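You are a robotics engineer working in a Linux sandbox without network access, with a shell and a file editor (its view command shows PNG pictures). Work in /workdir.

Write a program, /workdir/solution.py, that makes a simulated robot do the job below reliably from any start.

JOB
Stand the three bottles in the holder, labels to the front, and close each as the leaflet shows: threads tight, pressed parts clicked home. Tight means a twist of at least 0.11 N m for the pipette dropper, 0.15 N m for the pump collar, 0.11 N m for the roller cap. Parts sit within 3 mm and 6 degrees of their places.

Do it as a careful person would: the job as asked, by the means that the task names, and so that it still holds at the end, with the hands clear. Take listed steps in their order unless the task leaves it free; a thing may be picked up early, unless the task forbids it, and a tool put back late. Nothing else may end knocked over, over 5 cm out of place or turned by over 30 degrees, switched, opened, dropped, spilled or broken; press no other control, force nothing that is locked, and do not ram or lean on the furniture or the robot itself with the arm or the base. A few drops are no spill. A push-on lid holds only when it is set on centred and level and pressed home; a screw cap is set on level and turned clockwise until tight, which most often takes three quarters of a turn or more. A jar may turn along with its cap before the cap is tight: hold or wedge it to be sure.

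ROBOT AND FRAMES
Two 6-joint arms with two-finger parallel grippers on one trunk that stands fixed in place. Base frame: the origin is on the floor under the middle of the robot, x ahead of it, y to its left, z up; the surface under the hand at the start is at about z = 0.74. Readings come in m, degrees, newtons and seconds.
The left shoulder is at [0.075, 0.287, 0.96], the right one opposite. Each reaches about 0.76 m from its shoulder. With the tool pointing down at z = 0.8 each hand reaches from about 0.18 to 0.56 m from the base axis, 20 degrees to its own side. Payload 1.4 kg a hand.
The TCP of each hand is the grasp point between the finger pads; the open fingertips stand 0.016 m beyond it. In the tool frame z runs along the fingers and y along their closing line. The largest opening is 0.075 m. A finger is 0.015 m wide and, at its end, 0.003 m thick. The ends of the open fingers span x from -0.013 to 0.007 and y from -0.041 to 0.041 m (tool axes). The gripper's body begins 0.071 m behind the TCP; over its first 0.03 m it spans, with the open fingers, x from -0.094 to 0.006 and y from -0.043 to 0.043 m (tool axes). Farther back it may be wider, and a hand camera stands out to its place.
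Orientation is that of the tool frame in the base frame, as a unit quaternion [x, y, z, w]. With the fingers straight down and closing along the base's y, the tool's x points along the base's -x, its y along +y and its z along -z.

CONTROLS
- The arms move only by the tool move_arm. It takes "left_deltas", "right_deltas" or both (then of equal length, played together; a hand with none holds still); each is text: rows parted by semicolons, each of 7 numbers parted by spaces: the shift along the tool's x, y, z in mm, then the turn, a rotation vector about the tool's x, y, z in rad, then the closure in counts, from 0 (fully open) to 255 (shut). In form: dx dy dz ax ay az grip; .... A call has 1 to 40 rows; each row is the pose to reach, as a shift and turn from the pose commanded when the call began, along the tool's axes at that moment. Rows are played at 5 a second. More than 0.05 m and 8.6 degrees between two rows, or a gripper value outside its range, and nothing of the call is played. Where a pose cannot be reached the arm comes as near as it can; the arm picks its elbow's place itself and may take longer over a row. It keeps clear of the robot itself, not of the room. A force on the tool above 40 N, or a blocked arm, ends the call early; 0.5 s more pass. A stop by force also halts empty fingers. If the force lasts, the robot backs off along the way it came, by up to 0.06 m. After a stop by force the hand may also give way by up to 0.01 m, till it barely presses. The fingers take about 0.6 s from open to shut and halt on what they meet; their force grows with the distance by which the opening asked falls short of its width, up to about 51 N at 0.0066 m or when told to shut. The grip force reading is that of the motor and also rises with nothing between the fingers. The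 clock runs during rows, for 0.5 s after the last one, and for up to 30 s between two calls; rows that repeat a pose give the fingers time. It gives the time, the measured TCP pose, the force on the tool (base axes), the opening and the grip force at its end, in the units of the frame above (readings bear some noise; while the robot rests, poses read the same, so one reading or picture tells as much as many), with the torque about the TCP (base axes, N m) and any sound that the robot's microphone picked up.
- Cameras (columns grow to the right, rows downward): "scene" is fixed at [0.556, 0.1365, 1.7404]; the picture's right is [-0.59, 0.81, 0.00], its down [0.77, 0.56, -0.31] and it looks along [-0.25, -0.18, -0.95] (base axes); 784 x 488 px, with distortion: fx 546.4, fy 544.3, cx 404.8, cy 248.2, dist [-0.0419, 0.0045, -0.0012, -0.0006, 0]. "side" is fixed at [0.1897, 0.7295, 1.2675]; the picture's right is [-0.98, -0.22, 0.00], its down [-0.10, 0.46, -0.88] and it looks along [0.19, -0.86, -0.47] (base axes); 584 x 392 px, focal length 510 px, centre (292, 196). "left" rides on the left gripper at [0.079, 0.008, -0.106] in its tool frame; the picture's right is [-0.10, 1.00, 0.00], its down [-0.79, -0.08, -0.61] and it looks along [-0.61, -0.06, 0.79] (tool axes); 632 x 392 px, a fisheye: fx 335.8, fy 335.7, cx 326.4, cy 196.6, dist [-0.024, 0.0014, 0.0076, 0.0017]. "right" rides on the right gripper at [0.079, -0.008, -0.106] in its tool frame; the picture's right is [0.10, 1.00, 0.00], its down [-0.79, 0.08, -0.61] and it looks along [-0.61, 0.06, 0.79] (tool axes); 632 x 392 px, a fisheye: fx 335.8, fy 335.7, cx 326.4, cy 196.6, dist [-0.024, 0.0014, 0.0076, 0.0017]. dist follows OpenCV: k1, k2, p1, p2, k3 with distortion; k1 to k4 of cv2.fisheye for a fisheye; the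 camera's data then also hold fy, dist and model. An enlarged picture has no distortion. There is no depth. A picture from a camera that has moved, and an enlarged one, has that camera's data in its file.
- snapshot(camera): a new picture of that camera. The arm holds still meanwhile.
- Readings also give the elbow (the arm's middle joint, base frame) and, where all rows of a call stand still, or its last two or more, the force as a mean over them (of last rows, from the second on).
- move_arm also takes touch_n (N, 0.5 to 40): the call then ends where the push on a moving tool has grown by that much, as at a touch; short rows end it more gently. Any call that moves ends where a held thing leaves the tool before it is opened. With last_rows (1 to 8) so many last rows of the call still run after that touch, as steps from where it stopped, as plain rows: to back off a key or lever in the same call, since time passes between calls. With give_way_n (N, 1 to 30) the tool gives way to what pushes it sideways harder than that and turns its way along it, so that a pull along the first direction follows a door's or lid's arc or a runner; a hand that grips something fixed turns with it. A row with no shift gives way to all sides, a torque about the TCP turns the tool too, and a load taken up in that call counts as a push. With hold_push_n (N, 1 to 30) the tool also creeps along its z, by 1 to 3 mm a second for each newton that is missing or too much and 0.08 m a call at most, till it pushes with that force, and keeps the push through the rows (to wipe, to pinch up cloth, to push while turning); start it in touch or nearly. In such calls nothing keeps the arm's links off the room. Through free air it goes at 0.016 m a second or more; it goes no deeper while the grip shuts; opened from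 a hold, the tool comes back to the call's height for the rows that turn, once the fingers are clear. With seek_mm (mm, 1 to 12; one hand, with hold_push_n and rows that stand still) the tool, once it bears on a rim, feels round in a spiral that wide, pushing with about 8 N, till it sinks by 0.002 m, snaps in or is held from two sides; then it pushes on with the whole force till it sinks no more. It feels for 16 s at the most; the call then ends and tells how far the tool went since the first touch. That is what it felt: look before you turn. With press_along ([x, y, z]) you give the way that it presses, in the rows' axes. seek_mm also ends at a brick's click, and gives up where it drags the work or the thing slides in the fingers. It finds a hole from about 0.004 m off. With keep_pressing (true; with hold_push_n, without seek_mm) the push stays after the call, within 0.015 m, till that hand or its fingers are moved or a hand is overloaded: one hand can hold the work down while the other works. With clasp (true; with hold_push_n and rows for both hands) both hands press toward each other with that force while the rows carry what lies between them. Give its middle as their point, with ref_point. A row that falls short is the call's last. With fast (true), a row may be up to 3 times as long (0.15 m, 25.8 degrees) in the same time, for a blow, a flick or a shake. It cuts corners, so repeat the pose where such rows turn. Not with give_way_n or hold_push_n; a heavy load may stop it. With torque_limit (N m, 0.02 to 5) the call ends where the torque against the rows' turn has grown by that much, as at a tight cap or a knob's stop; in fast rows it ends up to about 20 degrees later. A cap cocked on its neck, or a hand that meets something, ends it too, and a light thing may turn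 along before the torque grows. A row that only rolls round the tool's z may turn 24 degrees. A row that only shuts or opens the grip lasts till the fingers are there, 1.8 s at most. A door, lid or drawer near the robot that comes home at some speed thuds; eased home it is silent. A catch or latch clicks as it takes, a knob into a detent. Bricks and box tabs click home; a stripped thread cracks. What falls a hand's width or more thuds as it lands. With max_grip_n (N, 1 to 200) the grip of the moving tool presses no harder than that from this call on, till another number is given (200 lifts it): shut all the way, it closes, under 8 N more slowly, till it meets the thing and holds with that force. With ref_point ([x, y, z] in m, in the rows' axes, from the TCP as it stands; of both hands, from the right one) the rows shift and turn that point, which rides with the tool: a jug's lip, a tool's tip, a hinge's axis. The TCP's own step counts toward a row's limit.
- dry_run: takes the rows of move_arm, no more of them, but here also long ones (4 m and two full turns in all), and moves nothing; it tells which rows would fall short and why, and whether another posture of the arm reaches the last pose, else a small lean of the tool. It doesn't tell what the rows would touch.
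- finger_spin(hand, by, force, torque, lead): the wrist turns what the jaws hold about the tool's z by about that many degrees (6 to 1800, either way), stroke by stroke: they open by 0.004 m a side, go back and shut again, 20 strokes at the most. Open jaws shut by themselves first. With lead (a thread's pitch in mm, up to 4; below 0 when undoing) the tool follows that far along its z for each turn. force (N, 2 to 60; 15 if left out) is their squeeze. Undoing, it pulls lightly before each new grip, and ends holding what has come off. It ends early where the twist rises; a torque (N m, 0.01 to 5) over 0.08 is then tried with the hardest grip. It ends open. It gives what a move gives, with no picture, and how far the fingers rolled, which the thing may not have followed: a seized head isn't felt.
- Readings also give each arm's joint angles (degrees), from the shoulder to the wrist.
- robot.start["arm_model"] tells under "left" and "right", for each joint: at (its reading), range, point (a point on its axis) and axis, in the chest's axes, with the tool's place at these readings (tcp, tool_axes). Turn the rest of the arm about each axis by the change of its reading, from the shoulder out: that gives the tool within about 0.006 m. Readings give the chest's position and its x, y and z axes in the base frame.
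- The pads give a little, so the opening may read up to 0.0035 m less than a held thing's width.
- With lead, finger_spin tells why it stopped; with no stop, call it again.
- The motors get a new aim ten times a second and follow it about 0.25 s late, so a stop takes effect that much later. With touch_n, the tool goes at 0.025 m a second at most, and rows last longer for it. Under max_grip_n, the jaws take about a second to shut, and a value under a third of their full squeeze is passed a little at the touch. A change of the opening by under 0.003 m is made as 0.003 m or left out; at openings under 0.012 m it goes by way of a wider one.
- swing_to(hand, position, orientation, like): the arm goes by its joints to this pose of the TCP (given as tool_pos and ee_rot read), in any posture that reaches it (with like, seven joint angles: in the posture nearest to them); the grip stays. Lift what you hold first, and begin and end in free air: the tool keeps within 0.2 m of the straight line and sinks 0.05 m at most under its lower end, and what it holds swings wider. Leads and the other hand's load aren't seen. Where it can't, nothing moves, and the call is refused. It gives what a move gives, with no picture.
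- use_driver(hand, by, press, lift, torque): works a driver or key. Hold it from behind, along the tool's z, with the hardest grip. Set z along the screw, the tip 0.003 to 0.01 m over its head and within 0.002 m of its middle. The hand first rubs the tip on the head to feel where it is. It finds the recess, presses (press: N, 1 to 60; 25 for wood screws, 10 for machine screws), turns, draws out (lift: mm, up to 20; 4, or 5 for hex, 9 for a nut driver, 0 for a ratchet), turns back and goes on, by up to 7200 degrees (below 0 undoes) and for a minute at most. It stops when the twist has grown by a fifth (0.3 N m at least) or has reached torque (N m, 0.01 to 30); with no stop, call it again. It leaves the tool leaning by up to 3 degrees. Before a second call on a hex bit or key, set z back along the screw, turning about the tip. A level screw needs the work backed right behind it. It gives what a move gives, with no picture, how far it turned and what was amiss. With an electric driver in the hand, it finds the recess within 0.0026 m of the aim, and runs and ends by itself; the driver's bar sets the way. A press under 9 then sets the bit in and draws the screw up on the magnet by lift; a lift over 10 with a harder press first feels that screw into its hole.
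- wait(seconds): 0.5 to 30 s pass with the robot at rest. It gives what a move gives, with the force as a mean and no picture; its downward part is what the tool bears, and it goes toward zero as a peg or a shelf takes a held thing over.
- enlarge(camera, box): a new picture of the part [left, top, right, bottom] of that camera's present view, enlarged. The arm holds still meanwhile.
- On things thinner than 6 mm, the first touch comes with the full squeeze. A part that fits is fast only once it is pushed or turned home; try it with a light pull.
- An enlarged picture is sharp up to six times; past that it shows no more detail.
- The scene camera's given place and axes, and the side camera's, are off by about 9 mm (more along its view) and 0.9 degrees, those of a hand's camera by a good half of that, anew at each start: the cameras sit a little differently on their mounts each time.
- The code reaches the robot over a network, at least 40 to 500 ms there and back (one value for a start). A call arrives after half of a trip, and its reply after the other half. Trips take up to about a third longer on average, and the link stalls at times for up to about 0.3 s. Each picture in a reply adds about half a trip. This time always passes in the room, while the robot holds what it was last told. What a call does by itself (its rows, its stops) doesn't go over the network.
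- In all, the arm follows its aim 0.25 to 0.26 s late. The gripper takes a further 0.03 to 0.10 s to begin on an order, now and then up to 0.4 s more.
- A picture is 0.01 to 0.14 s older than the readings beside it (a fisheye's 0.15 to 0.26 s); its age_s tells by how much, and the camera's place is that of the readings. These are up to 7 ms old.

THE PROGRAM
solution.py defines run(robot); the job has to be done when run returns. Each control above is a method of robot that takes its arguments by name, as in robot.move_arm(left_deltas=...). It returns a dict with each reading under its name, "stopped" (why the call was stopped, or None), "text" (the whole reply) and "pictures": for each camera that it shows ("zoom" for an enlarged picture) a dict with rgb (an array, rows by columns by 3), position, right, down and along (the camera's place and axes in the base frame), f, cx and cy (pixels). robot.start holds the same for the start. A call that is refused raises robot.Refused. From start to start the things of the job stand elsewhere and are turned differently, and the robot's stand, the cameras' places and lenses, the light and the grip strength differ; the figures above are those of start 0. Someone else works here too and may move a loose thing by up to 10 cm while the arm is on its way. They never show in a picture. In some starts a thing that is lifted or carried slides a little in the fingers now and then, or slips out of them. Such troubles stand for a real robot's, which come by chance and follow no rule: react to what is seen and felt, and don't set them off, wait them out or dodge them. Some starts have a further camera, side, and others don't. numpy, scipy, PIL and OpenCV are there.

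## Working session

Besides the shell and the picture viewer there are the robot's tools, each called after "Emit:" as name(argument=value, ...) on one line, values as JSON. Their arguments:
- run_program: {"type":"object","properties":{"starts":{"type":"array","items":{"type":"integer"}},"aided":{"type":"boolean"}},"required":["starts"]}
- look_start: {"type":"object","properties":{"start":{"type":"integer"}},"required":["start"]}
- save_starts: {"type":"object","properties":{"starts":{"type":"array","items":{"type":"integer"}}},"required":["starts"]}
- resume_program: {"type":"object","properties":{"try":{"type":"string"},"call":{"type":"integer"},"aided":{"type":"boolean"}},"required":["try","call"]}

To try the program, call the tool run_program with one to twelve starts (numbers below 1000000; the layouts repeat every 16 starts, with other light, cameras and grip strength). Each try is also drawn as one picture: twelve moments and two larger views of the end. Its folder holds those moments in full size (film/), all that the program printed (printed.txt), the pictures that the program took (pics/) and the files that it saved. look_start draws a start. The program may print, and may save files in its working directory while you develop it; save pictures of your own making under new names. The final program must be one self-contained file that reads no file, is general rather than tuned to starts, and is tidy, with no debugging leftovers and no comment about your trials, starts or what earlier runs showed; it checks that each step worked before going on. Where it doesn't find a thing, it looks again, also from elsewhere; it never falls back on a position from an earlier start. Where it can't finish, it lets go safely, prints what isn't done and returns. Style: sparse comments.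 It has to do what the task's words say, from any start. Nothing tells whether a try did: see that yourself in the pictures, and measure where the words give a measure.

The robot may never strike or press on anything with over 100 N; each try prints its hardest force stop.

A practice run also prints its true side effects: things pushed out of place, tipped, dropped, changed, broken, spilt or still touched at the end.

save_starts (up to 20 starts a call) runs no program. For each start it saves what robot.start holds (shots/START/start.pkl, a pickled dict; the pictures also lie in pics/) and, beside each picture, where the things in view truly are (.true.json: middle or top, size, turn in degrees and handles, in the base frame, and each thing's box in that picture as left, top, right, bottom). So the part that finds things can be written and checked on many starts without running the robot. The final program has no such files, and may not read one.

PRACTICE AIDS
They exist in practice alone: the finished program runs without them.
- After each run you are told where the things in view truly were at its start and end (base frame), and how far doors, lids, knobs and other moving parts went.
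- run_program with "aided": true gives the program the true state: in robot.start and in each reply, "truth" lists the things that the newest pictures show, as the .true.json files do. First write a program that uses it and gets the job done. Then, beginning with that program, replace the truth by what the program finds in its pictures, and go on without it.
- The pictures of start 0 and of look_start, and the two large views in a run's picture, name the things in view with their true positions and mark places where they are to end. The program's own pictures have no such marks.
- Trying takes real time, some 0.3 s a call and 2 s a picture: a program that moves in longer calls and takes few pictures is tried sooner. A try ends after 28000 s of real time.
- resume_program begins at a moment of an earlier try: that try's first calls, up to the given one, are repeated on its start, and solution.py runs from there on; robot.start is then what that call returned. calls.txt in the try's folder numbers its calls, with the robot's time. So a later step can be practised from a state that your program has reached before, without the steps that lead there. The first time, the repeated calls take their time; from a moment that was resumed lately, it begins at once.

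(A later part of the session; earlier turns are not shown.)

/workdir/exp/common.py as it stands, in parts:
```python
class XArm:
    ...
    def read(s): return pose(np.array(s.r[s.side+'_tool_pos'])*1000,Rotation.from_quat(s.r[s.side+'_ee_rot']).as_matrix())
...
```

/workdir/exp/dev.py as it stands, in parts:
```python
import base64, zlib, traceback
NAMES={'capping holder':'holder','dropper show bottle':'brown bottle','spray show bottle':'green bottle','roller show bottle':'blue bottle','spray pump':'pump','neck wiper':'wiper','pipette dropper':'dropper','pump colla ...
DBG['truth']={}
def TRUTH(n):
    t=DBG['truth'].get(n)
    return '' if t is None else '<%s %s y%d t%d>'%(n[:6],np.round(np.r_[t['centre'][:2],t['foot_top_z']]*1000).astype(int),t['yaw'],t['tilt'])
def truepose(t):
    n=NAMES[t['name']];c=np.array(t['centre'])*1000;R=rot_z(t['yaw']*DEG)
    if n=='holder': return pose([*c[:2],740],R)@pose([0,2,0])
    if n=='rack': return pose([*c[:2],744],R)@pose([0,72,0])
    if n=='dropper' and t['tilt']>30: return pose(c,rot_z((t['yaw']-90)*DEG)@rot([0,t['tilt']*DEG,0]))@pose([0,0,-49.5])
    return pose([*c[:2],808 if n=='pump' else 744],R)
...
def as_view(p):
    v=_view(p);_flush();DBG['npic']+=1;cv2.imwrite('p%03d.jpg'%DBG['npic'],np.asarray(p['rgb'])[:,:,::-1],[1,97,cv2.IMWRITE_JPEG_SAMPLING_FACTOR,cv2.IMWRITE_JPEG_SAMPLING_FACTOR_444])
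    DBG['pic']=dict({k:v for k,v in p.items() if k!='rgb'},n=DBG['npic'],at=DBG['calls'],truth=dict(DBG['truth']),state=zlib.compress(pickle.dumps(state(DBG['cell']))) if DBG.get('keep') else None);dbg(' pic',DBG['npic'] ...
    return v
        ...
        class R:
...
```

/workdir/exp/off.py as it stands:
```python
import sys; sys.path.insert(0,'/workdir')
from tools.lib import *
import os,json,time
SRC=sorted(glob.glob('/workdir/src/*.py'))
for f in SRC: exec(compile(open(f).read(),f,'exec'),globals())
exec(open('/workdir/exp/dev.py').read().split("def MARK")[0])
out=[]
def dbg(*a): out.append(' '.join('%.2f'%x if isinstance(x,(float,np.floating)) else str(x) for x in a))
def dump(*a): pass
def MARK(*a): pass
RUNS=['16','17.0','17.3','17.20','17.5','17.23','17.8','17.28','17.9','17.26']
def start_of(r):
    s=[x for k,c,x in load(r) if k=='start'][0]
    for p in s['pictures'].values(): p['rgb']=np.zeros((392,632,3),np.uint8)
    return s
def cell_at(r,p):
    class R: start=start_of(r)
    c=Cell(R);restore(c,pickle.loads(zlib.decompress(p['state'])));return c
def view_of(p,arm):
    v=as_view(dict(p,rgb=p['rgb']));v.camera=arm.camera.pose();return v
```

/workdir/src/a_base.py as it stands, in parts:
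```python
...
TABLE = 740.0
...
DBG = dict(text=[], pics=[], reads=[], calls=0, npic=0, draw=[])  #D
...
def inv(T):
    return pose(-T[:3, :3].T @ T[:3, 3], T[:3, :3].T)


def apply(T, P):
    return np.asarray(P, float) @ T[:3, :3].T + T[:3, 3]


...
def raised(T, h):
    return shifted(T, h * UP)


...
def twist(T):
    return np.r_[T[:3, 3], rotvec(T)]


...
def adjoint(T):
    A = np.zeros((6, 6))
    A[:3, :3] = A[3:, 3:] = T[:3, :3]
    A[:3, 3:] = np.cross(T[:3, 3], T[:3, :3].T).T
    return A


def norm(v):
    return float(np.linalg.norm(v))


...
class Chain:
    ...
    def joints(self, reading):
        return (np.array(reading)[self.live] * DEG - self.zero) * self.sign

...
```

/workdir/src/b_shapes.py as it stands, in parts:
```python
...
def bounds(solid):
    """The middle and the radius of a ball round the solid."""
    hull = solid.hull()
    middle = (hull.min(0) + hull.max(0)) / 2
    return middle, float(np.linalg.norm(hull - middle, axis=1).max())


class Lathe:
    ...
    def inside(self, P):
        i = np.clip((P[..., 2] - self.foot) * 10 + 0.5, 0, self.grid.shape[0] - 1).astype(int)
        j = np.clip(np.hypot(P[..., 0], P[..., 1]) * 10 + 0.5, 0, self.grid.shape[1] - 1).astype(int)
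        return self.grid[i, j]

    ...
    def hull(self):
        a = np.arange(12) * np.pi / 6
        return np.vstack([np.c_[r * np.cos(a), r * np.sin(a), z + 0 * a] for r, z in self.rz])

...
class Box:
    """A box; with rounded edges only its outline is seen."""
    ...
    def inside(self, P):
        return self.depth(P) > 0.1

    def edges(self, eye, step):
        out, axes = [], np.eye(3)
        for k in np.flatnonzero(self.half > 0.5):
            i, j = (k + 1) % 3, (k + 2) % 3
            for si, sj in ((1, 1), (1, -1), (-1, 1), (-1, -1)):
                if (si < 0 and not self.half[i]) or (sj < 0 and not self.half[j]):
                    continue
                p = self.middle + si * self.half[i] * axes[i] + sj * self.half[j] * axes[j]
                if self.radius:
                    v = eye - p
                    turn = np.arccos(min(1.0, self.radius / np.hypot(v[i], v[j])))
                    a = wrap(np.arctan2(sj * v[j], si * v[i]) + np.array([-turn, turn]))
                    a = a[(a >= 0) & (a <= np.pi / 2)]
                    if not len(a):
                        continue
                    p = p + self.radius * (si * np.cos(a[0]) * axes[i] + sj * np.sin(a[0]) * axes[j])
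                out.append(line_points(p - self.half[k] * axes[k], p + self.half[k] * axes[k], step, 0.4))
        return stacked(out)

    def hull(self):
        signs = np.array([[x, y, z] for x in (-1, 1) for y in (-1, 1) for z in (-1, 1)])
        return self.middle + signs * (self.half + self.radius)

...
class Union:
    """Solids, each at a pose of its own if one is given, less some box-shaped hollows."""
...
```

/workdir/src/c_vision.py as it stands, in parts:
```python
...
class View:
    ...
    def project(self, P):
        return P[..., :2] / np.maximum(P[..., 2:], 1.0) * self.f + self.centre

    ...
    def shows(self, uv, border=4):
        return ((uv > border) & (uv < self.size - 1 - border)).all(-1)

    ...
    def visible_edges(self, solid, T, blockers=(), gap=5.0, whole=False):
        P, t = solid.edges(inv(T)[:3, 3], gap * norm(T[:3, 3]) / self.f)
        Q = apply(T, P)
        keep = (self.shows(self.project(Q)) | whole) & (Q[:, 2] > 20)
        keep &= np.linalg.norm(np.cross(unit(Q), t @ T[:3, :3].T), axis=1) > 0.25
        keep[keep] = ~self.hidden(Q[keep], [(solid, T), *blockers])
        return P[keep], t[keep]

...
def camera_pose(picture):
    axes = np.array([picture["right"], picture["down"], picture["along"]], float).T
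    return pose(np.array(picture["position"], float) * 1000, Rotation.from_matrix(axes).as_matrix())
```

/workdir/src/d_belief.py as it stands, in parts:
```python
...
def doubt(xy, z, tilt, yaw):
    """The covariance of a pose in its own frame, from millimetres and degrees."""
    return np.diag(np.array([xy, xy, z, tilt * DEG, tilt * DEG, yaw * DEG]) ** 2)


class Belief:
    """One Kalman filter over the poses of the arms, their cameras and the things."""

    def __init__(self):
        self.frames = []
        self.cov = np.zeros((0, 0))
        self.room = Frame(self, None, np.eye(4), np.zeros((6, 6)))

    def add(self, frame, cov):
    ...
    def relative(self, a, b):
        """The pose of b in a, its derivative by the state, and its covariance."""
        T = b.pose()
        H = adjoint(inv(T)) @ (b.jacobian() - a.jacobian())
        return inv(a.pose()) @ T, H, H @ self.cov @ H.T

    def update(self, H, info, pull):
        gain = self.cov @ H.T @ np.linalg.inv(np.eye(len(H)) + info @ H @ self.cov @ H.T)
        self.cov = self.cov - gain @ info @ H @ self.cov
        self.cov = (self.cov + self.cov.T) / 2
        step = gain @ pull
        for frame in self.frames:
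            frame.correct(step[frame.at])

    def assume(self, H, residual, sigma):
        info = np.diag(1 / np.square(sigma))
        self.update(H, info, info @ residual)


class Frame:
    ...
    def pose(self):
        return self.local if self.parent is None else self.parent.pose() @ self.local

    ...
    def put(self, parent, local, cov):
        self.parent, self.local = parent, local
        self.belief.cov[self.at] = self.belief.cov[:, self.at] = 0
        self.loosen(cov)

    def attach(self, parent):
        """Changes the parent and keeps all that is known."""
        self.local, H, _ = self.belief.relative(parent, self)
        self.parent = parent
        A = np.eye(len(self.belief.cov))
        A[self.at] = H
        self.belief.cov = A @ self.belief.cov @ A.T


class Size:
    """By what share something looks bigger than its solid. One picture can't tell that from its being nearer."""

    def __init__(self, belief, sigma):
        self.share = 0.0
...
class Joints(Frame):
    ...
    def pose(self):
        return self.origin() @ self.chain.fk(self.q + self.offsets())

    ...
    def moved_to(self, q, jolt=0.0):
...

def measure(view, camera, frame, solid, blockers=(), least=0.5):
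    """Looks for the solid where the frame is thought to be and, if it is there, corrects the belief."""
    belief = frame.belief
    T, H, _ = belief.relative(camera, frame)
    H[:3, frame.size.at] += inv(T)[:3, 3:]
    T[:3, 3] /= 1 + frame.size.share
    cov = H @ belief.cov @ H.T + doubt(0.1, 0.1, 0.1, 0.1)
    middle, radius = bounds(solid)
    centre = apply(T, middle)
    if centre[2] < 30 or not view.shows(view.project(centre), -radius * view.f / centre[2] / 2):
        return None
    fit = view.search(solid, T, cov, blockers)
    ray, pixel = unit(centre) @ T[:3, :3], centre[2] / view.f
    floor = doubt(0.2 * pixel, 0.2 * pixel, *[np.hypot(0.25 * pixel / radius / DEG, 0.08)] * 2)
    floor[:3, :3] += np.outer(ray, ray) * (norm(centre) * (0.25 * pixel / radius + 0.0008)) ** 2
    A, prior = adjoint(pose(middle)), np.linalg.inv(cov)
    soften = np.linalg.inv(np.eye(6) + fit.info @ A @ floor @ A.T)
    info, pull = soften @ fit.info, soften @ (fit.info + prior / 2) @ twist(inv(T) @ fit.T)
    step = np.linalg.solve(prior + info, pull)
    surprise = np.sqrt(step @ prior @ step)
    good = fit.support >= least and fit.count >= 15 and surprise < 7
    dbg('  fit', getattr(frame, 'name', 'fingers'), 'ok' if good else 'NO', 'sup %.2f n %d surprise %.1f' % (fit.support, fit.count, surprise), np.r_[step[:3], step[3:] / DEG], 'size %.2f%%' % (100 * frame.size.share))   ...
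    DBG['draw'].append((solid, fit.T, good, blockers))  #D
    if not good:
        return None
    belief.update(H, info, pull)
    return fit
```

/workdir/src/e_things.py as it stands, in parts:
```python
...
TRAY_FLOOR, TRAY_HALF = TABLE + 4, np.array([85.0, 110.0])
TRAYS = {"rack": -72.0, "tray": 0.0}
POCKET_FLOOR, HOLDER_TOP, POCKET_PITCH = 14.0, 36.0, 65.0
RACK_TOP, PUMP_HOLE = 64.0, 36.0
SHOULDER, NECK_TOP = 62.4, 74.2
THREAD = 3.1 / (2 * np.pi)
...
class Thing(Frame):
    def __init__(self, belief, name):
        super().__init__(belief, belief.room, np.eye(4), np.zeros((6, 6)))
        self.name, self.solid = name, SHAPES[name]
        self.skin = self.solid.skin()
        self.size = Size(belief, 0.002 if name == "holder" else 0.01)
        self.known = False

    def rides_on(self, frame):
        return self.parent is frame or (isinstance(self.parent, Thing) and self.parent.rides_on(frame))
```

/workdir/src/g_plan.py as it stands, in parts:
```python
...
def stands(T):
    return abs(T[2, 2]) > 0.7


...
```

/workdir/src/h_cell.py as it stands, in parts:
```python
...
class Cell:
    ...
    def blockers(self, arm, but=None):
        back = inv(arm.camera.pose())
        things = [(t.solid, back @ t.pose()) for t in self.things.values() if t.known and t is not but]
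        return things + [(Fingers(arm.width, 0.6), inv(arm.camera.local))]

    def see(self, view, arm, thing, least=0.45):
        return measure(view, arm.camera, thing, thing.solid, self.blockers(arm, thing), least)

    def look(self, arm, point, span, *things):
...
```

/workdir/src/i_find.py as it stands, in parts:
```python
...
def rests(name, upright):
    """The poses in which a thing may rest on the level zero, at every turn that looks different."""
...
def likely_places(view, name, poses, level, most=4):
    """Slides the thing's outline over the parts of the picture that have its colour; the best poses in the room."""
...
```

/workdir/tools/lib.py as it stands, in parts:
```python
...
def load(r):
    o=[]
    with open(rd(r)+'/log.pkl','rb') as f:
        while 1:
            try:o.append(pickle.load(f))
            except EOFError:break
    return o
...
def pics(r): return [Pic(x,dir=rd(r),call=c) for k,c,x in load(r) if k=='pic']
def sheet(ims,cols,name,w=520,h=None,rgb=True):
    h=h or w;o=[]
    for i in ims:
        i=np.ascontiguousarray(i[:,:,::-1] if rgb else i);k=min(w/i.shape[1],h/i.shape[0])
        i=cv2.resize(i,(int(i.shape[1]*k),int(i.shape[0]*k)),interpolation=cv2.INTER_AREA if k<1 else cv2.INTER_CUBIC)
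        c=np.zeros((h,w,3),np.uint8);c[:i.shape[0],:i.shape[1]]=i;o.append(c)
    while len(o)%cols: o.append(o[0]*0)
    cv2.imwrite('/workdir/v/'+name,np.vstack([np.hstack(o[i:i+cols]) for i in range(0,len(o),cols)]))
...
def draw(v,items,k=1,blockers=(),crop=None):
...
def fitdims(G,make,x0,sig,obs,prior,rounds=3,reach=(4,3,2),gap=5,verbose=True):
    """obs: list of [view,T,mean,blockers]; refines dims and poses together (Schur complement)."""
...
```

```bash
cd /workdir && python3 - <<'E'
import sys; sys.path.insert(0,'/workdir')
from tools.ed import *
sub('src/d_belief.py','''def measure(view, camera, frame, solid, blockers=(), least=0.5):
    """Looks for the solid where the frame is thought to be and, if it is there, corrects the belief."""''','''def measure(view, camera, frame, solid, blockers=(), least=0.5, learn=True):
    """Looks for the solid where the frame is thought to be and, if it is there, may correct the belief."""''')
sub('src/d_belief.py','''    if not good:
        return None
    belief.update(H, info, pull)
    return fit''','''    if good and learn:
        belief.update(H, info, pull)
    return fit if good else None''')
sub('src/d_belief.py','''class Belief:''','''def about(T, point, cov):
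    """A covariance that is given in the room's axes at a point, as one of the pose T."""
    A = adjoint(inv(T) @ pose(point))
    return A @ cov @ A.T


class Belief:''')
sub('src/d_belief.py','''        self.parent = parent
        A = np.eye(len(self.belief.cov))
        A[self.at] = H
        self.belief.cov = A @ self.belief.cov @ A.T
''','''        self.parent = parent
        A = np.eye(len(self.belief.cov))
        A[self.at] = H
        self.belief.cov = A @ self.belief.cov @ A.T

    def rename_axes(self, R):
        self.local, A = self.local @ pose(R=R), np.eye(len(self.belief.cov))
        A[self.at, self.at] = adjoint(pose(R=R.T))
        self.belief.cov = A @ self.belief.cov @ A.T
''')
sub('src/h_cell.py','''    def see(self, view, arm, thing, least=0.45):
        return measure(view, arm.camera, thing, thing.solid, self.blockers(arm, thing), least)
''','''    def see(self, view, arm, thing, least=0.45, learn=True):
        return measure(view, arm.camera, thing, thing.solid, self.blockers(arm, thing), least, learn)

    def in_tray(self, point, margin=0.0):
        return any((np.abs(apply(inv(self.things[name].pose()), point)[:2] - [0, y]) < TRAY_HALF - margin).all()
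                   for name, y in TRAYS.items() if self.things[name].known)
''')
sub('src/e_things.py','''        self.known = False
''','''        self.known = False
        self.middle, self.radius = bounds(self.solid)

    def centre(self):
        return apply(self.pose(), self.middle)

    def top(self):
        return apply(self.pose(), self.solid.hull())[:, 2].max()
''')
E
cat >> src/i_find.py <<'E'


def suppose(cell, arm, thing, T):
    """Takes the thing to be where a picture suggests; T rests on the middle level between table and tray."""
    centre, fixture = apply(T, thing.middle), thing.name in FIXTURES
    level = FIXTURES.get(thing.name, TRAY_FLOOR if cell.in_tray(centre) else TABLE + 1)
    T = raised(T, level - FIXTURES.get(thing.name, TABLE + 2))
    if fixture or (stands(T) and cell.in_tray(centre, 12)):
        cov = doubt(60, 0.2, 0.15, 5) if fixture else doubt(60, 0.4, 1.5, 8)
    else:
        cov = doubt(60, 2, 2, 8) if stands(T) else doubt(60, 5, 9, 7)
    thing.put(cell.belief.room, T, about(T, centre, cov))
    seen, H, _ = cell.belief.relative(arm.camera, thing)
    across = np.linalg.svd(apply(seen, thing.middle)[None])[2][1:]
    H = across @ seen[:3, :3] @ adjoint(pose(-thing.middle))[:3] @ H
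    cell.belief.assume(H, np.zeros(2), [1 + thing.radius / 40] * 2)


def place_guess(cell, arm, thing, T):
    if T is None or isinstance(T, float):
        thing.put(cell.things["rack"], pose([T, 0, IN_RACK[thing.name]]), doubt(1, 0.3, 1, 0))
    else:
        suppose(cell, arm, thing, T)


def overlaps(cell, thing):
    P = apply(thing.pose(), thing.skin * [0.7, 0.7, 1])
    others = [t for t in cell.things.values() if t.known and t is not thing and t is not thing.parent]
    return any(t.solid.inside(apply(inv(t.pose()), P)).mean() > 0.15 for t in others)


def guess_fit(cell, arm, view, thing, T):
    place_guess(cell, arm, thing, T)
    fit = None if overlaps(cell, thing) else cell.see(view, arm, thing, 0.3, False)
    if fit is None:
        return 0.0
    whole = len(view.visible_edges(thing.solid, fit.T, (), 4.0, True)[0])
    return fit.support * min(1.0, fit.count / whole / 0.65)


def search(cell, arm, view, things, upright):
    """Looks for things in a wide picture. A part counts as found once a close picture bears it out."""
    guesses = []
    for thing in things:
        name = thing.name
        places = [] if upright and name in IN_RACK else likely_places(view, name, rests(name, upright), FIXTURES.get(name, TABLE + 2))
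        places = [T for score, T in places if score > 0.22]
        places += [-RACK_HOLE, RACK_HOLE] * (upright and name in IN_RACK and cell.things["rack"].known)
        guesses += [(guess_fit(cell, arm, view, thing, T), thing, T, thing.centre()) for T in places]
    guesses = sorted((g for g in guesses if g[0] > 0.45), key=lambda g: -g[0])
    dbg(' guesses', upright, [(g[1].name, round(g[0], 2), np.round(g[3][:2]).tolist()) for g in guesses])  #D
    while guesses:
        _, thing, _, centre = guesses[0]
        rivals = [g for g in guesses if norm(g[3] - centre) < 14]
        close = view if thing.name in FIXTURES else arm.picture(centre, 2.4 * thing.radius + 30)
        scores = [guess_fit(cell, arm, close, *g[1:3]) for g in rivals]
        dbg(' rivals', [(g[1].name, round(s, 2)) for g, s in zip(rivals, scores)])  #D
        if max(scores) > 0.58:
            _, thing, T, _ = rivals[int(np.argmax(scores))]
            place_guess(cell, arm, thing, T)
            thing.known = bool(cell.see(close, arm, thing))
            dbg(' FOUND', thing.name, thing.centre(), thing.pose()[:3, 2], TRUTH(thing.name))  #D
        guesses = [g for g in guesses if norm(g[3] - centre) >= 14 and not g[1].known]
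E
python3 - <<'E'
import sys; sys.path.insert(0,'/workdir')
from tools.ed import *
sub('src/e_things.py','RACK_TOP, PUMP_HOLE = 64.0, 36.0\n','''RACK_TOP, RACK_HOLE = 64.0, 36.0
FIXTURES = {"holder": TABLE, "rack": TRAY_FLOOR, "tray": TRAY_FLOOR}
IN_RACK = {"pump": RACK_TOP, "dropper": RACK_TOP - 53.2}
''')
sub('src/i_find.py','if T is None or isinstance(T, float):','if isinstance(T, float):')
sub('exp/dev.py',"""    if n=='dropper' and""","""    if n=='tray': return pose([*c[:2],744],R)
    if n=='dropper' and""")
E
cat > /tmp/f2.py <<'E'
exec(open('/workdir/exp/off.py').read())
for r in (sys.argv[2:] or RUNS):
    P={p['n']:p for p in pics(r)};c=cell_at(r,P[3]);print('=====',r);t0=time.time();npic=0
    for t in c.things.values(): t.known=False
    for n,a,zs in((3,0,()),(4,0,(5,6,7)),(8,1,()),(9,1,range(10,16))):
        arm=c.arms[a];arm.joints.moved_to(cell_at(r,P[n]).arms[a].q,1);DBG['truth']=P[n]['truth'];v=view_of(P[n],arm);out.clear()
        def picture(point,span):
            global npic;npic+=1
            Z=[]
            for z in zs:
                w=as_view(dict(P[z],rgb=P[z]['rgb']));X=inv(camera_pose(P[n]))@w.camera
                assert norm(twist(X)[:3])<1
                uv=w.project(apply(inv(arm.camera.pose()@X),point))
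                if w.shows(uv,(span-30)/2.4*w.f/400): Z.append((norm(uv-w.centre),z))
            if not Z: out.append('  (no zoom)');return v
            z=min(Z)[1];w=as_view(dict(P[z],rgb=P[z]['rgb']));X=inv(camera_pose(P[n]))@w.camera;print(twist(X),w.centre) if 0 else 0
            return w
        arm.picture=picture
        for t in c.things.values():
            if t.known and t.name in FIXTURES: c.see(v,arm,t)
        v.camera=arm.camera.pose()
        for nm in FIXTURES: search(c,arm,v,[t for t in [c.things[nm]] if not t.known],True);v.camera=arm.camera.pose()
        if zs:
            search(c,arm,v,[t for t in [c.things['dropper']] if not t.known],False)
            search(c,arm,v,[t for t in c.things.values() if not t.known and t.name not in FIXTURES],True)
        if n==9: search(c,arm,v,[t for t in c.things.values() if not t.known and t.name in('wiper','ball','button','collar')],False)
        for l in out:
            if sys.argv[1]=='v' and 'fit' not in l and not l.endswith('[]') or 'rivals' in l and sys.argv[1]=='r': print(n,l[:230])
    print('missing',[t.name for t in c.things.values() if not t.known],'%.0fs'%(time.time()-t0),npic,'zooms; err',' '.join('%s %.0f'%(t.name[:4],norm((t.centre()-apply(truepose(DBG['truth'][t.name]),t.middle))[:2])) for t in c.things.values() if t.known and t.name in DBG['truth']))
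E
python3 /tmp/f2.py v 16 17.23
```

```text
===== 16
3  guesses True [('holder', 0.73, [513.0, 46.0])]
3  rivals [('holder', 0.73)]
3  FOUND holder [523.17  31.47 762.98] [ 0. -0.  1.] <holder [513  33 740 776] y-66 t0>
4  guesses True [('tray', 0.53, [527.0, 284.0])]
4  rivals [('tray', 0.53)]
4  guesses True [('cover', 0.73, [459.0, 336.0]), ('brown bottle', 0.73, [591.0, 238.0]), ('brown bottle', 0.7, [590.0, 238.0]), ('cap', 0.66, [473.0, 249.0]), ('green bottle', 0.6, [528.0, 330.0]), ('green bottle', 0.6, [526.0, 328
4   (no zoom)
4  rivals [('cover', 0.73)]
4  FOUND cover [459.96 336.6  763.91] [-0.01 -0.01  1.  ] <cover [448 335 744 791] y-96 t0>
4  rivals [('brown bottle', 0.45), ('brown bottle', 0.57)]
4  rivals [('cap', 0.57)]
4  rivals [('green bottle', 0.65), ('green bottle', 0.48)]
4  FOUND green bottle [524.36 330.08 778.71] [0.01 0.   1.  ] <green  [515 328 744 818] y-96 t0>
4   (no zoom)
4  rivals [('blue bottle', 0.59), ('blue bottle', 0.54)]
4  FOUND blue bottle [604.03 320.96 778.01] [0. 0. 1.] <blue b [590 321 744 818] y-96 t0>
4  rivals [('brown bottle', 0.62)]
4  FOUND brown bottle [587.52 237.35 777.59] [0.01 0.01 1.  ] <brown  [577 238 744 818] y-96 t0>
4   (no zoom)
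4  rivals [('wiper', 0.0)]
8  guesses True [('rack', 0.47, [459.0, -226.0])]
8  rivals [('rack', 0.47)]
9  guesses True [('rack', 0.64, [465.0, -241.0])]
9  rivals [('rack', 0.64)]
9  FOUND rack [ 457.19 -236.4   774.01] [-0.  0.  1.] <rack [ 466 -221  740  808] y-90 t0>
9  guesses True [('collar', 0.7, [462.0, -285.0]), ('button', 0.69, [390.0, -233.0]), ('ball', 0.64, [463.0, -235.0]), ('button', 0.56, [463.0, -285.0]), ('wiper', 0.46, [466.0, -234.0]), ('pump', 0.45, [528.0, -275.0])]
9  rivals [('collar', 0.64), ('button', 0.41)]
9  FOUND collar [ 460.86 -289.16  751.19] [0.01 0.   1.  ] <collar [ 471 -271  744  758] y-90 t0>
9  rivals [('button', 0.77)]
9  FOUND button [ 389.24 -237.31  751.  ] [-0.  0.  1.] <button [ 398 -220  744  758] y-90 t0>
9  rivals [('ball', 0.7), ('wiper', 0.31)]
9  FOUND ball [ 461.51 -239.17  755.07] [-0.  0.  1.] <ball [ 471 -221  744  766] y-90 t0>
9  rivals [('pump', 0.22)]
9  guesses False [('wiper', 0.7, [392.0, -315.0]), ('wiper', 0.61, [444.0, -317.0]), ('wiper', 0.61, [493.0, -319.0]), ('wiper', 0.47, [366.0, -315.0])]
9   (no zoom)
9  rivals [('wiper', 0.7)]
9  FOUND wiper [ 392.69 -315.5   747.5 ] [-0.03 -1.   -0.06] <wiper [ 476 -166  738  765] y-71 t71>
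missing ['tray', 'dropper', 'pump', 'cap'] 34s 12 zooms; err hold 11 rack 19 brow 13 gree 11 blue 17 wipe 171 coll 21 butt 19 cove 12 ball 20
===== 17.23
3  guesses True [('holder', 0.69, [453.0, -106.0])]
3  rivals [('holder', 0.69)]
3  FOUND holder [ 474.27 -105.66  762.98] [0. 0. 1.] <holder [ 461 -114  740  776] y-36 t0>
4  guesses True [('cap', 0.78, [423.0, 50.0]), ('cover', 0.77, [404.0, 137.0]), ('brown bottle', 0.7, [540.0, 49.0]), ('brown bottle', 0.7, [540.0, 47.0]), ('green bottle', 0.67, [471.0, 134.0]), ('green bottle', 0.67, [471.0, 136.0
4  rivals [('cap', 0.64), ('collar', 0.37)]
4  FOUND cap [422.37  53.09 757.64] [ 0.01 -0.01  1.  ] <cap [418  47 744 775] y-92 t0>
4  rivals [('cover', 0.79)]
4  FOUND cover [402.83 138.69 764.88] [0.01 0.   1.  ] <cover [399 132 744 791] y-92 t0>
4  rivals [('brown bottle', 0.5), ('brown bottle', 0.63), ('brown bottle', 0.0)]
4  FOUND brown bottle [537.5   50.91 778.73] [-0.   -0.01  1.  ] <brown  [533  44 744 818] y-92 t0>
4   (no zoom)
4  rivals [('green bottle', 0.66), ('green bottle', 0.67)]
4  FOUND green bottle [470.3  136.69 778.45] [ 0.01 -0.    1.  ] <green  [466 130 744 818] y-92 t0>
4   (no zoom)
4  rivals [('blue bottle', 0.62), ('blue bottle', 0.62)]
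4  FOUND blue bottle [544.49 134.48 778.82] [-0.   -0.01  1.  ] <blue b [541 127 744 818] y-92 t0>
4   (no zoom)
4  rivals [('ball', 0.49)]
9  guesses True [('rack', 0.61, [411.0, -346.0])]
9  rivals [('rack', 0.61)]
9  FOUND rack [ 415.41 -344.57  774.  ] [0. 0. 1.] <rack [ 414 -343  740  808] y-91 t0>
9  guesses False [('dropper', 0.76, [343.0, -367.0])]
9   (no zoom)
9  rivals [('dropper', 0.76)]
9  FOUND dropper [ 342.97 -367.46  757.85] [-0.54  0.84 -0.02] <droppe [ 345 -366  742  771] y34 t90>
9  guesses True [('collar', 0.75, [417.0, -398.0]), ('pump', 0.64, [485.0, -384.0]), ('ball', 0.63, [420.0, -346.0]), ('wiper', 0.57, [418.0, -294.0]), ('wiper', 0.56, [422.0, -346.0]), ('button', 0.53, [351.0, -341.0]), ('button', 
9  rivals [('collar', 0.65), ('button', 0.44)]
9  FOUND collar [ 416.7  -396.57  751.23] [0.01 0.   1.  ] <collar [ 418 -393  744  758] y-91 t0>
9  rivals [('pump', 0.68)]
9  FOUND pump [ 485.71 -385.75  789.55] [-0.01  0.    1.  ] <pump [ 485 -381  750  829] y-91 t0>
9  rivals [('ball', 0.8), ('wiper', 0.36)]
9  FOUND ball [ 418.72 -345.93  755.1 ] [-0.01  0.    1.  ] <ball [ 419 -343  744  766] y-91 t0>
9  rivals [('wiper', 0.84)]
9  FOUND wiper [ 420.84 -295.72  750.7 ] [-0.01  0.01  1.  ] <wiper [ 420 -293  744  757] y-91 t0>
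9   (no zoom)
9  rivals [('button', 0.52)]
9   (no zoom)
9  rivals [('button', 0.46)]
9  guesses False [('button', 0.57, [767.0, -396.0]), ('button', 0.55, [767.0, -395.0])]
9   (no zoom)
9  rivals [('button', 0.57), ('button', 0.55)]
missing ['tray', 'button'] 25s 14 zooms; err hold 2 rack 2 brow 3 gree 2 blue 2 wipe 3 drop 2 pump 5 coll 4 cove 1 ball 3 cap 3
```

```bash
cd /workdir && cat > /tmp/f3.py <<'E'
exec(open('/workdir/exp/off.py').read())
ims=[]
for r,n,a,name,zs in(('17.23',4,0,'tray',(5,7)),('17.26',9,1,'rack',(12,13,14))):
    P={p['n']:p for p in pics(r)};c=cell_at(r,P[zs[0]]);arm=c.arms[a];t=c.things[name]
    if name=='tray':
        tr=[x for f in glob.glob('/workdir/shots/23/pics/*true.json') for x in json.load(open(f))['things'] if x['name']=='show bottle tray'][0]
        t.put(c.belief.room,truepose(tr),doubt(2,.1,.1,1));t.known=True
    for z in(n,*zs):
        v=view_of(P[z],arm);v.camera=arm.camera.pose()
        X=inv(camera_pose(P[n]))@camera_pose(P[z]);print(z,twist(X),v.centre,v.f,v.size)
        f=c.see(v,arm,t,.2);print(out[-1:] )
        ims.append(draw(v,[(t.solid,inv(arm.camera.pose())@t.pose())],2)[::-1,::-1])
sheet(ims[:6],3,'a.jpg',640)
E
python3 /tmp/f3.py
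```

```text
4 [0. 0. 0. 0. 0. 0.] [305.3 519.1] 541.0 [632 632]
['  fit tray ok sup 0.56 n 354 surprise 1.6 [ 4.04  2.33 -0.01 -0.14 -0.78 -0.12] size 0.00%']
5 [ 0.09 -0.02 -0.03 -0.   -0.    0.  ] [842.8 684.6] 1740.0 [632 632]
['  fit tray ok sup 0.58 n 276 surprise 4.9 [ 0.62  0.16 -1.51 -0.59  0.16 -0.28] size -0.32%']
7 [ 0.06 -0.08 -0.1   0.   -0.    0.  ] [1004.5 1046. ] 1334.5 [632 632]
['  fit tray NO sup 0.57 n 336 surprise 10.0 [-1.78 -2.72  2.54  0.05  0.34  0.01] size -0.57%']
9 [0. 0. 0. 0. 0. 0.] [336.1 522.4] 542.6 [632 632]
['  fit rack ok sup 0.65 n 574 surprise 1.6 [-0.16  1.03 -1.31 -0.05 -0.05 -0.02] size 0.83%']
12 [ 0.09 -0.08 -0.07  0.    0.    0.  ] [546.4 575.2] 1919.4 [632 632]
['  fit rack NO sup 0.71 n 614 surprise 8.2 [ 1.45 -0.83  0.83 -0.04 -0.51 -0.13] size 0.44%']
13 [ 0.09 -0.08 -0.07  0.    0.    0.  ] [655.6 944.1] 1806.6 [632 632]
['  fit rack NO sup 0.60 n 403 surprise 8.6 [ 1.14 -1.46  1.71 -0.27 -0.54 -0.05] size 0.44%']
14 [ 0.09 -0.15 -0.14  0.    0.    0.  ] [ 455.9 1271.9] 1737.8 [632 632]
['  fit rack ok sup 0.42 n 86 surprise 0.1 [ 0.01  0.01 -0.01  0.01 -0.   -0.01] size 0.44%']
```

View /workdir/v/a.jpg

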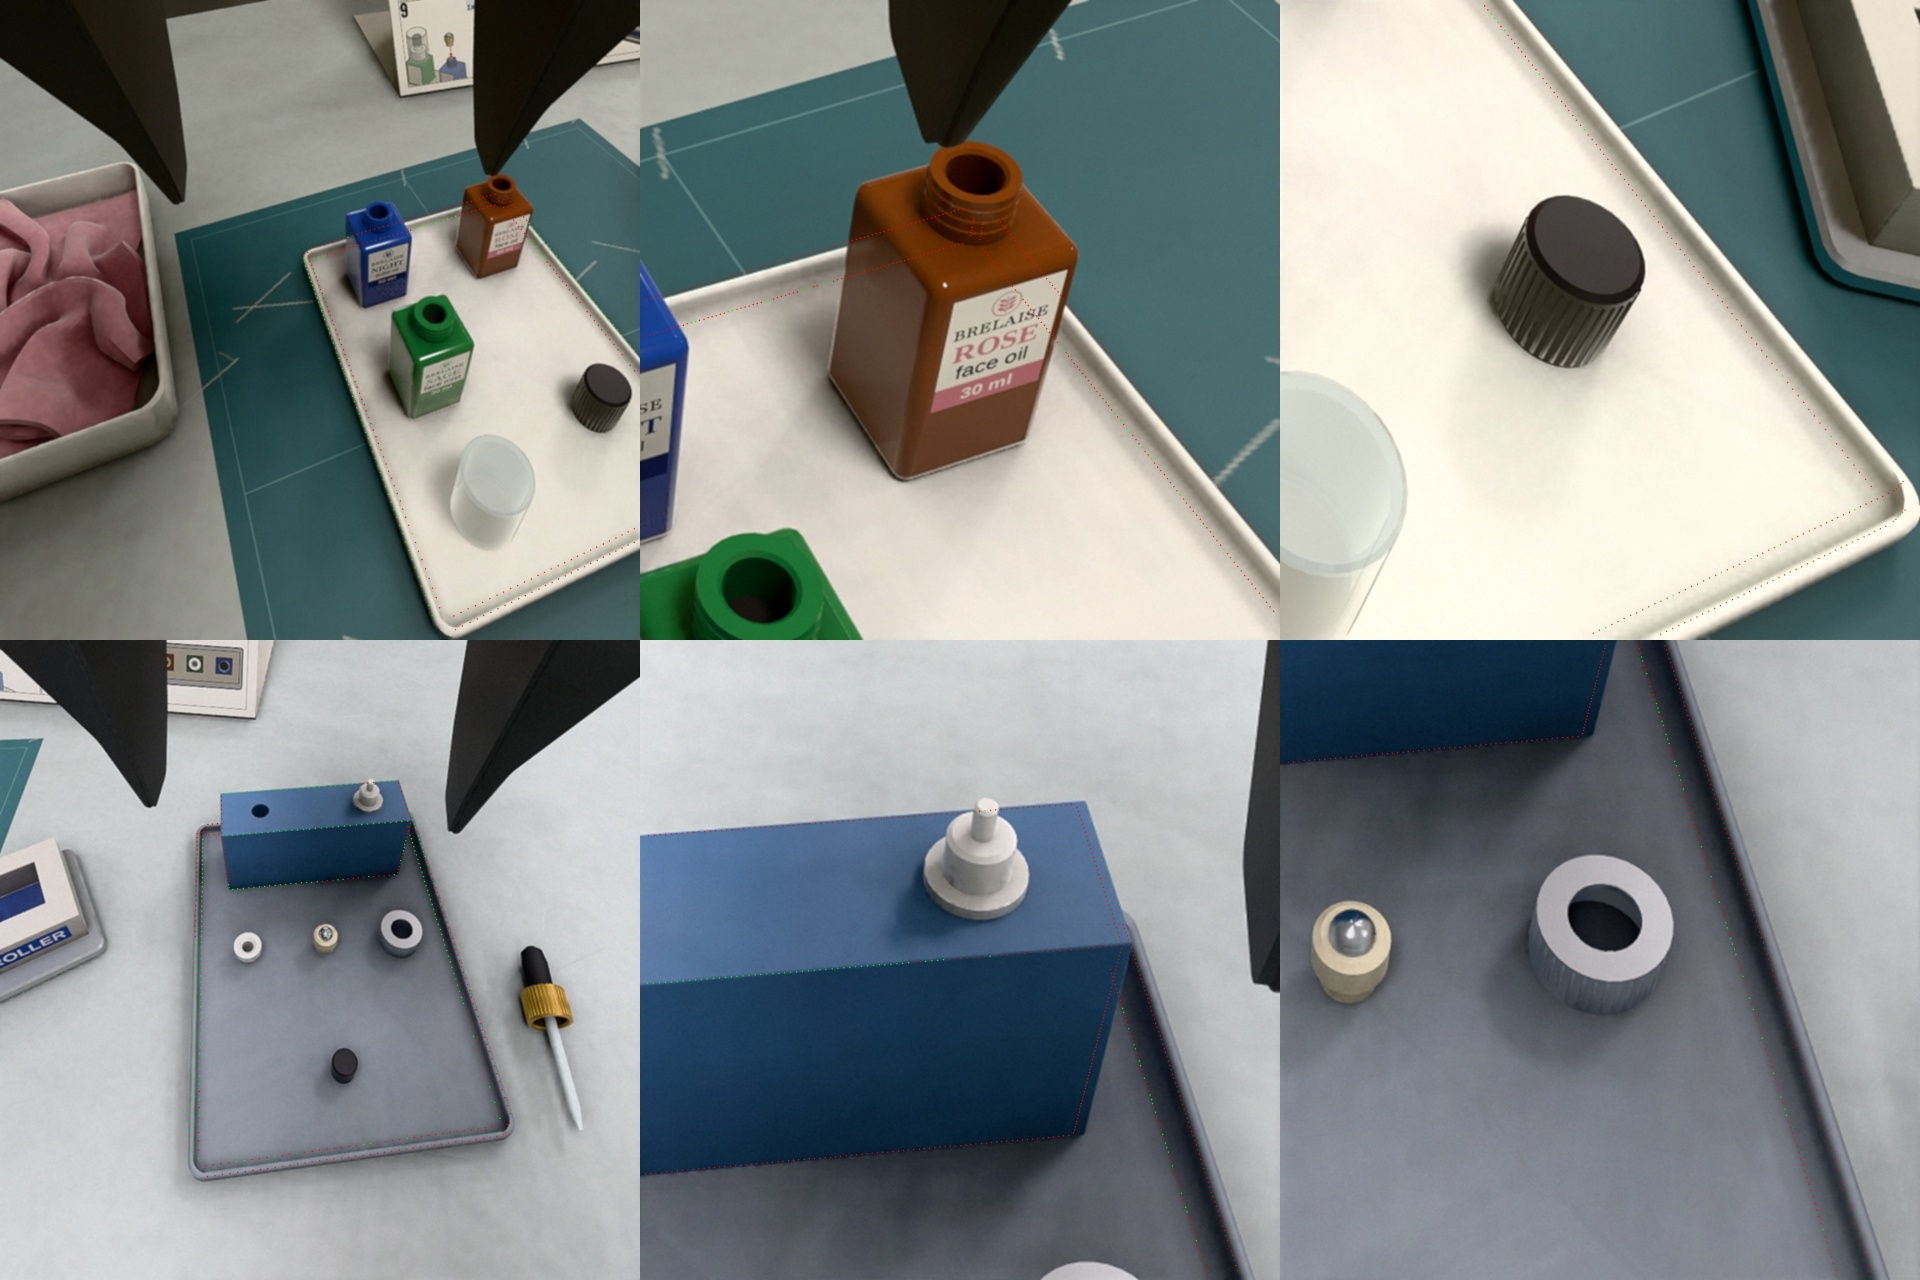

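```bash
cd /workdir && cat > /tmp/f4.py <<'E'
exec(open('/workdir/exp/off.py').read())
def lip(x):
    a,b,z,r=x
    return Union(*[Box([-a+8,s*b-r,z-r],[a-8,s*b+r+1e-9,z+r+1e-9],r) for s in(-1,1)],*[Box([s*a-r,-b+8,z-r],[s*a+r+1e-9,b-8,z+r+1e-9],r) for s in(-1,1)])
box=Union(Box([-62,-17.9,0],[62,17.9,64]))
obs=[];obs2=[]
for r in RUNS[1:]:
    P={p['n']:p for p in pics(r)};c=cell_at(r,P[10]);arm=c.arms[1];t=c.things['rack']
    for z in(9,13,14):
        v=view_of(P[z],arm);T=inv(arm.camera.pose())@t.pose()@pose([0,-72,0])
        obs.append([v,T,T,c.blockers(arm,t)+[(box,inv(arm.camera.pose())@t.pose())]])
pr=np.linalg.inv(doubt(1.5,.7,.2,.4))
for x0 in([85,110,5,1.8],[86,111,5,2.2]):
    o=[list(a) for a in obs];x=fitdims(globals(),lip,x0,[3,3,1.5,1],o,pr,reach=(7,4,3))
sheet([draw(a[0],[(lip(x),a[1])],2,a[3])[::-1,::-1] for a in o[:6]],3,'a.jpg',640)
E
python3 - <<'E'
import sys; sys.path.insert(0,'/workdir')
from tools.ed import *
sub('src/b_shapes.py','if (si < 0 and not self.half[i]) or (sj < 0 and not self.half[j]):','if not self.radius and ((si < 0 and not self.half[i]) or (sj < 0 and not self.half[j])):')
E
python3 /tmp/f4.py
```

```text
dims [ 84.93 110.14   5.91   1.43] 
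  sd [0.17 0.25 0.69 0.01] support 0.565 0.348
dims [ 85.89 111.08   5.8    2.3 ] 
  sd [0.17 0.25 0.69 0.01] support 0.573 0.284
```

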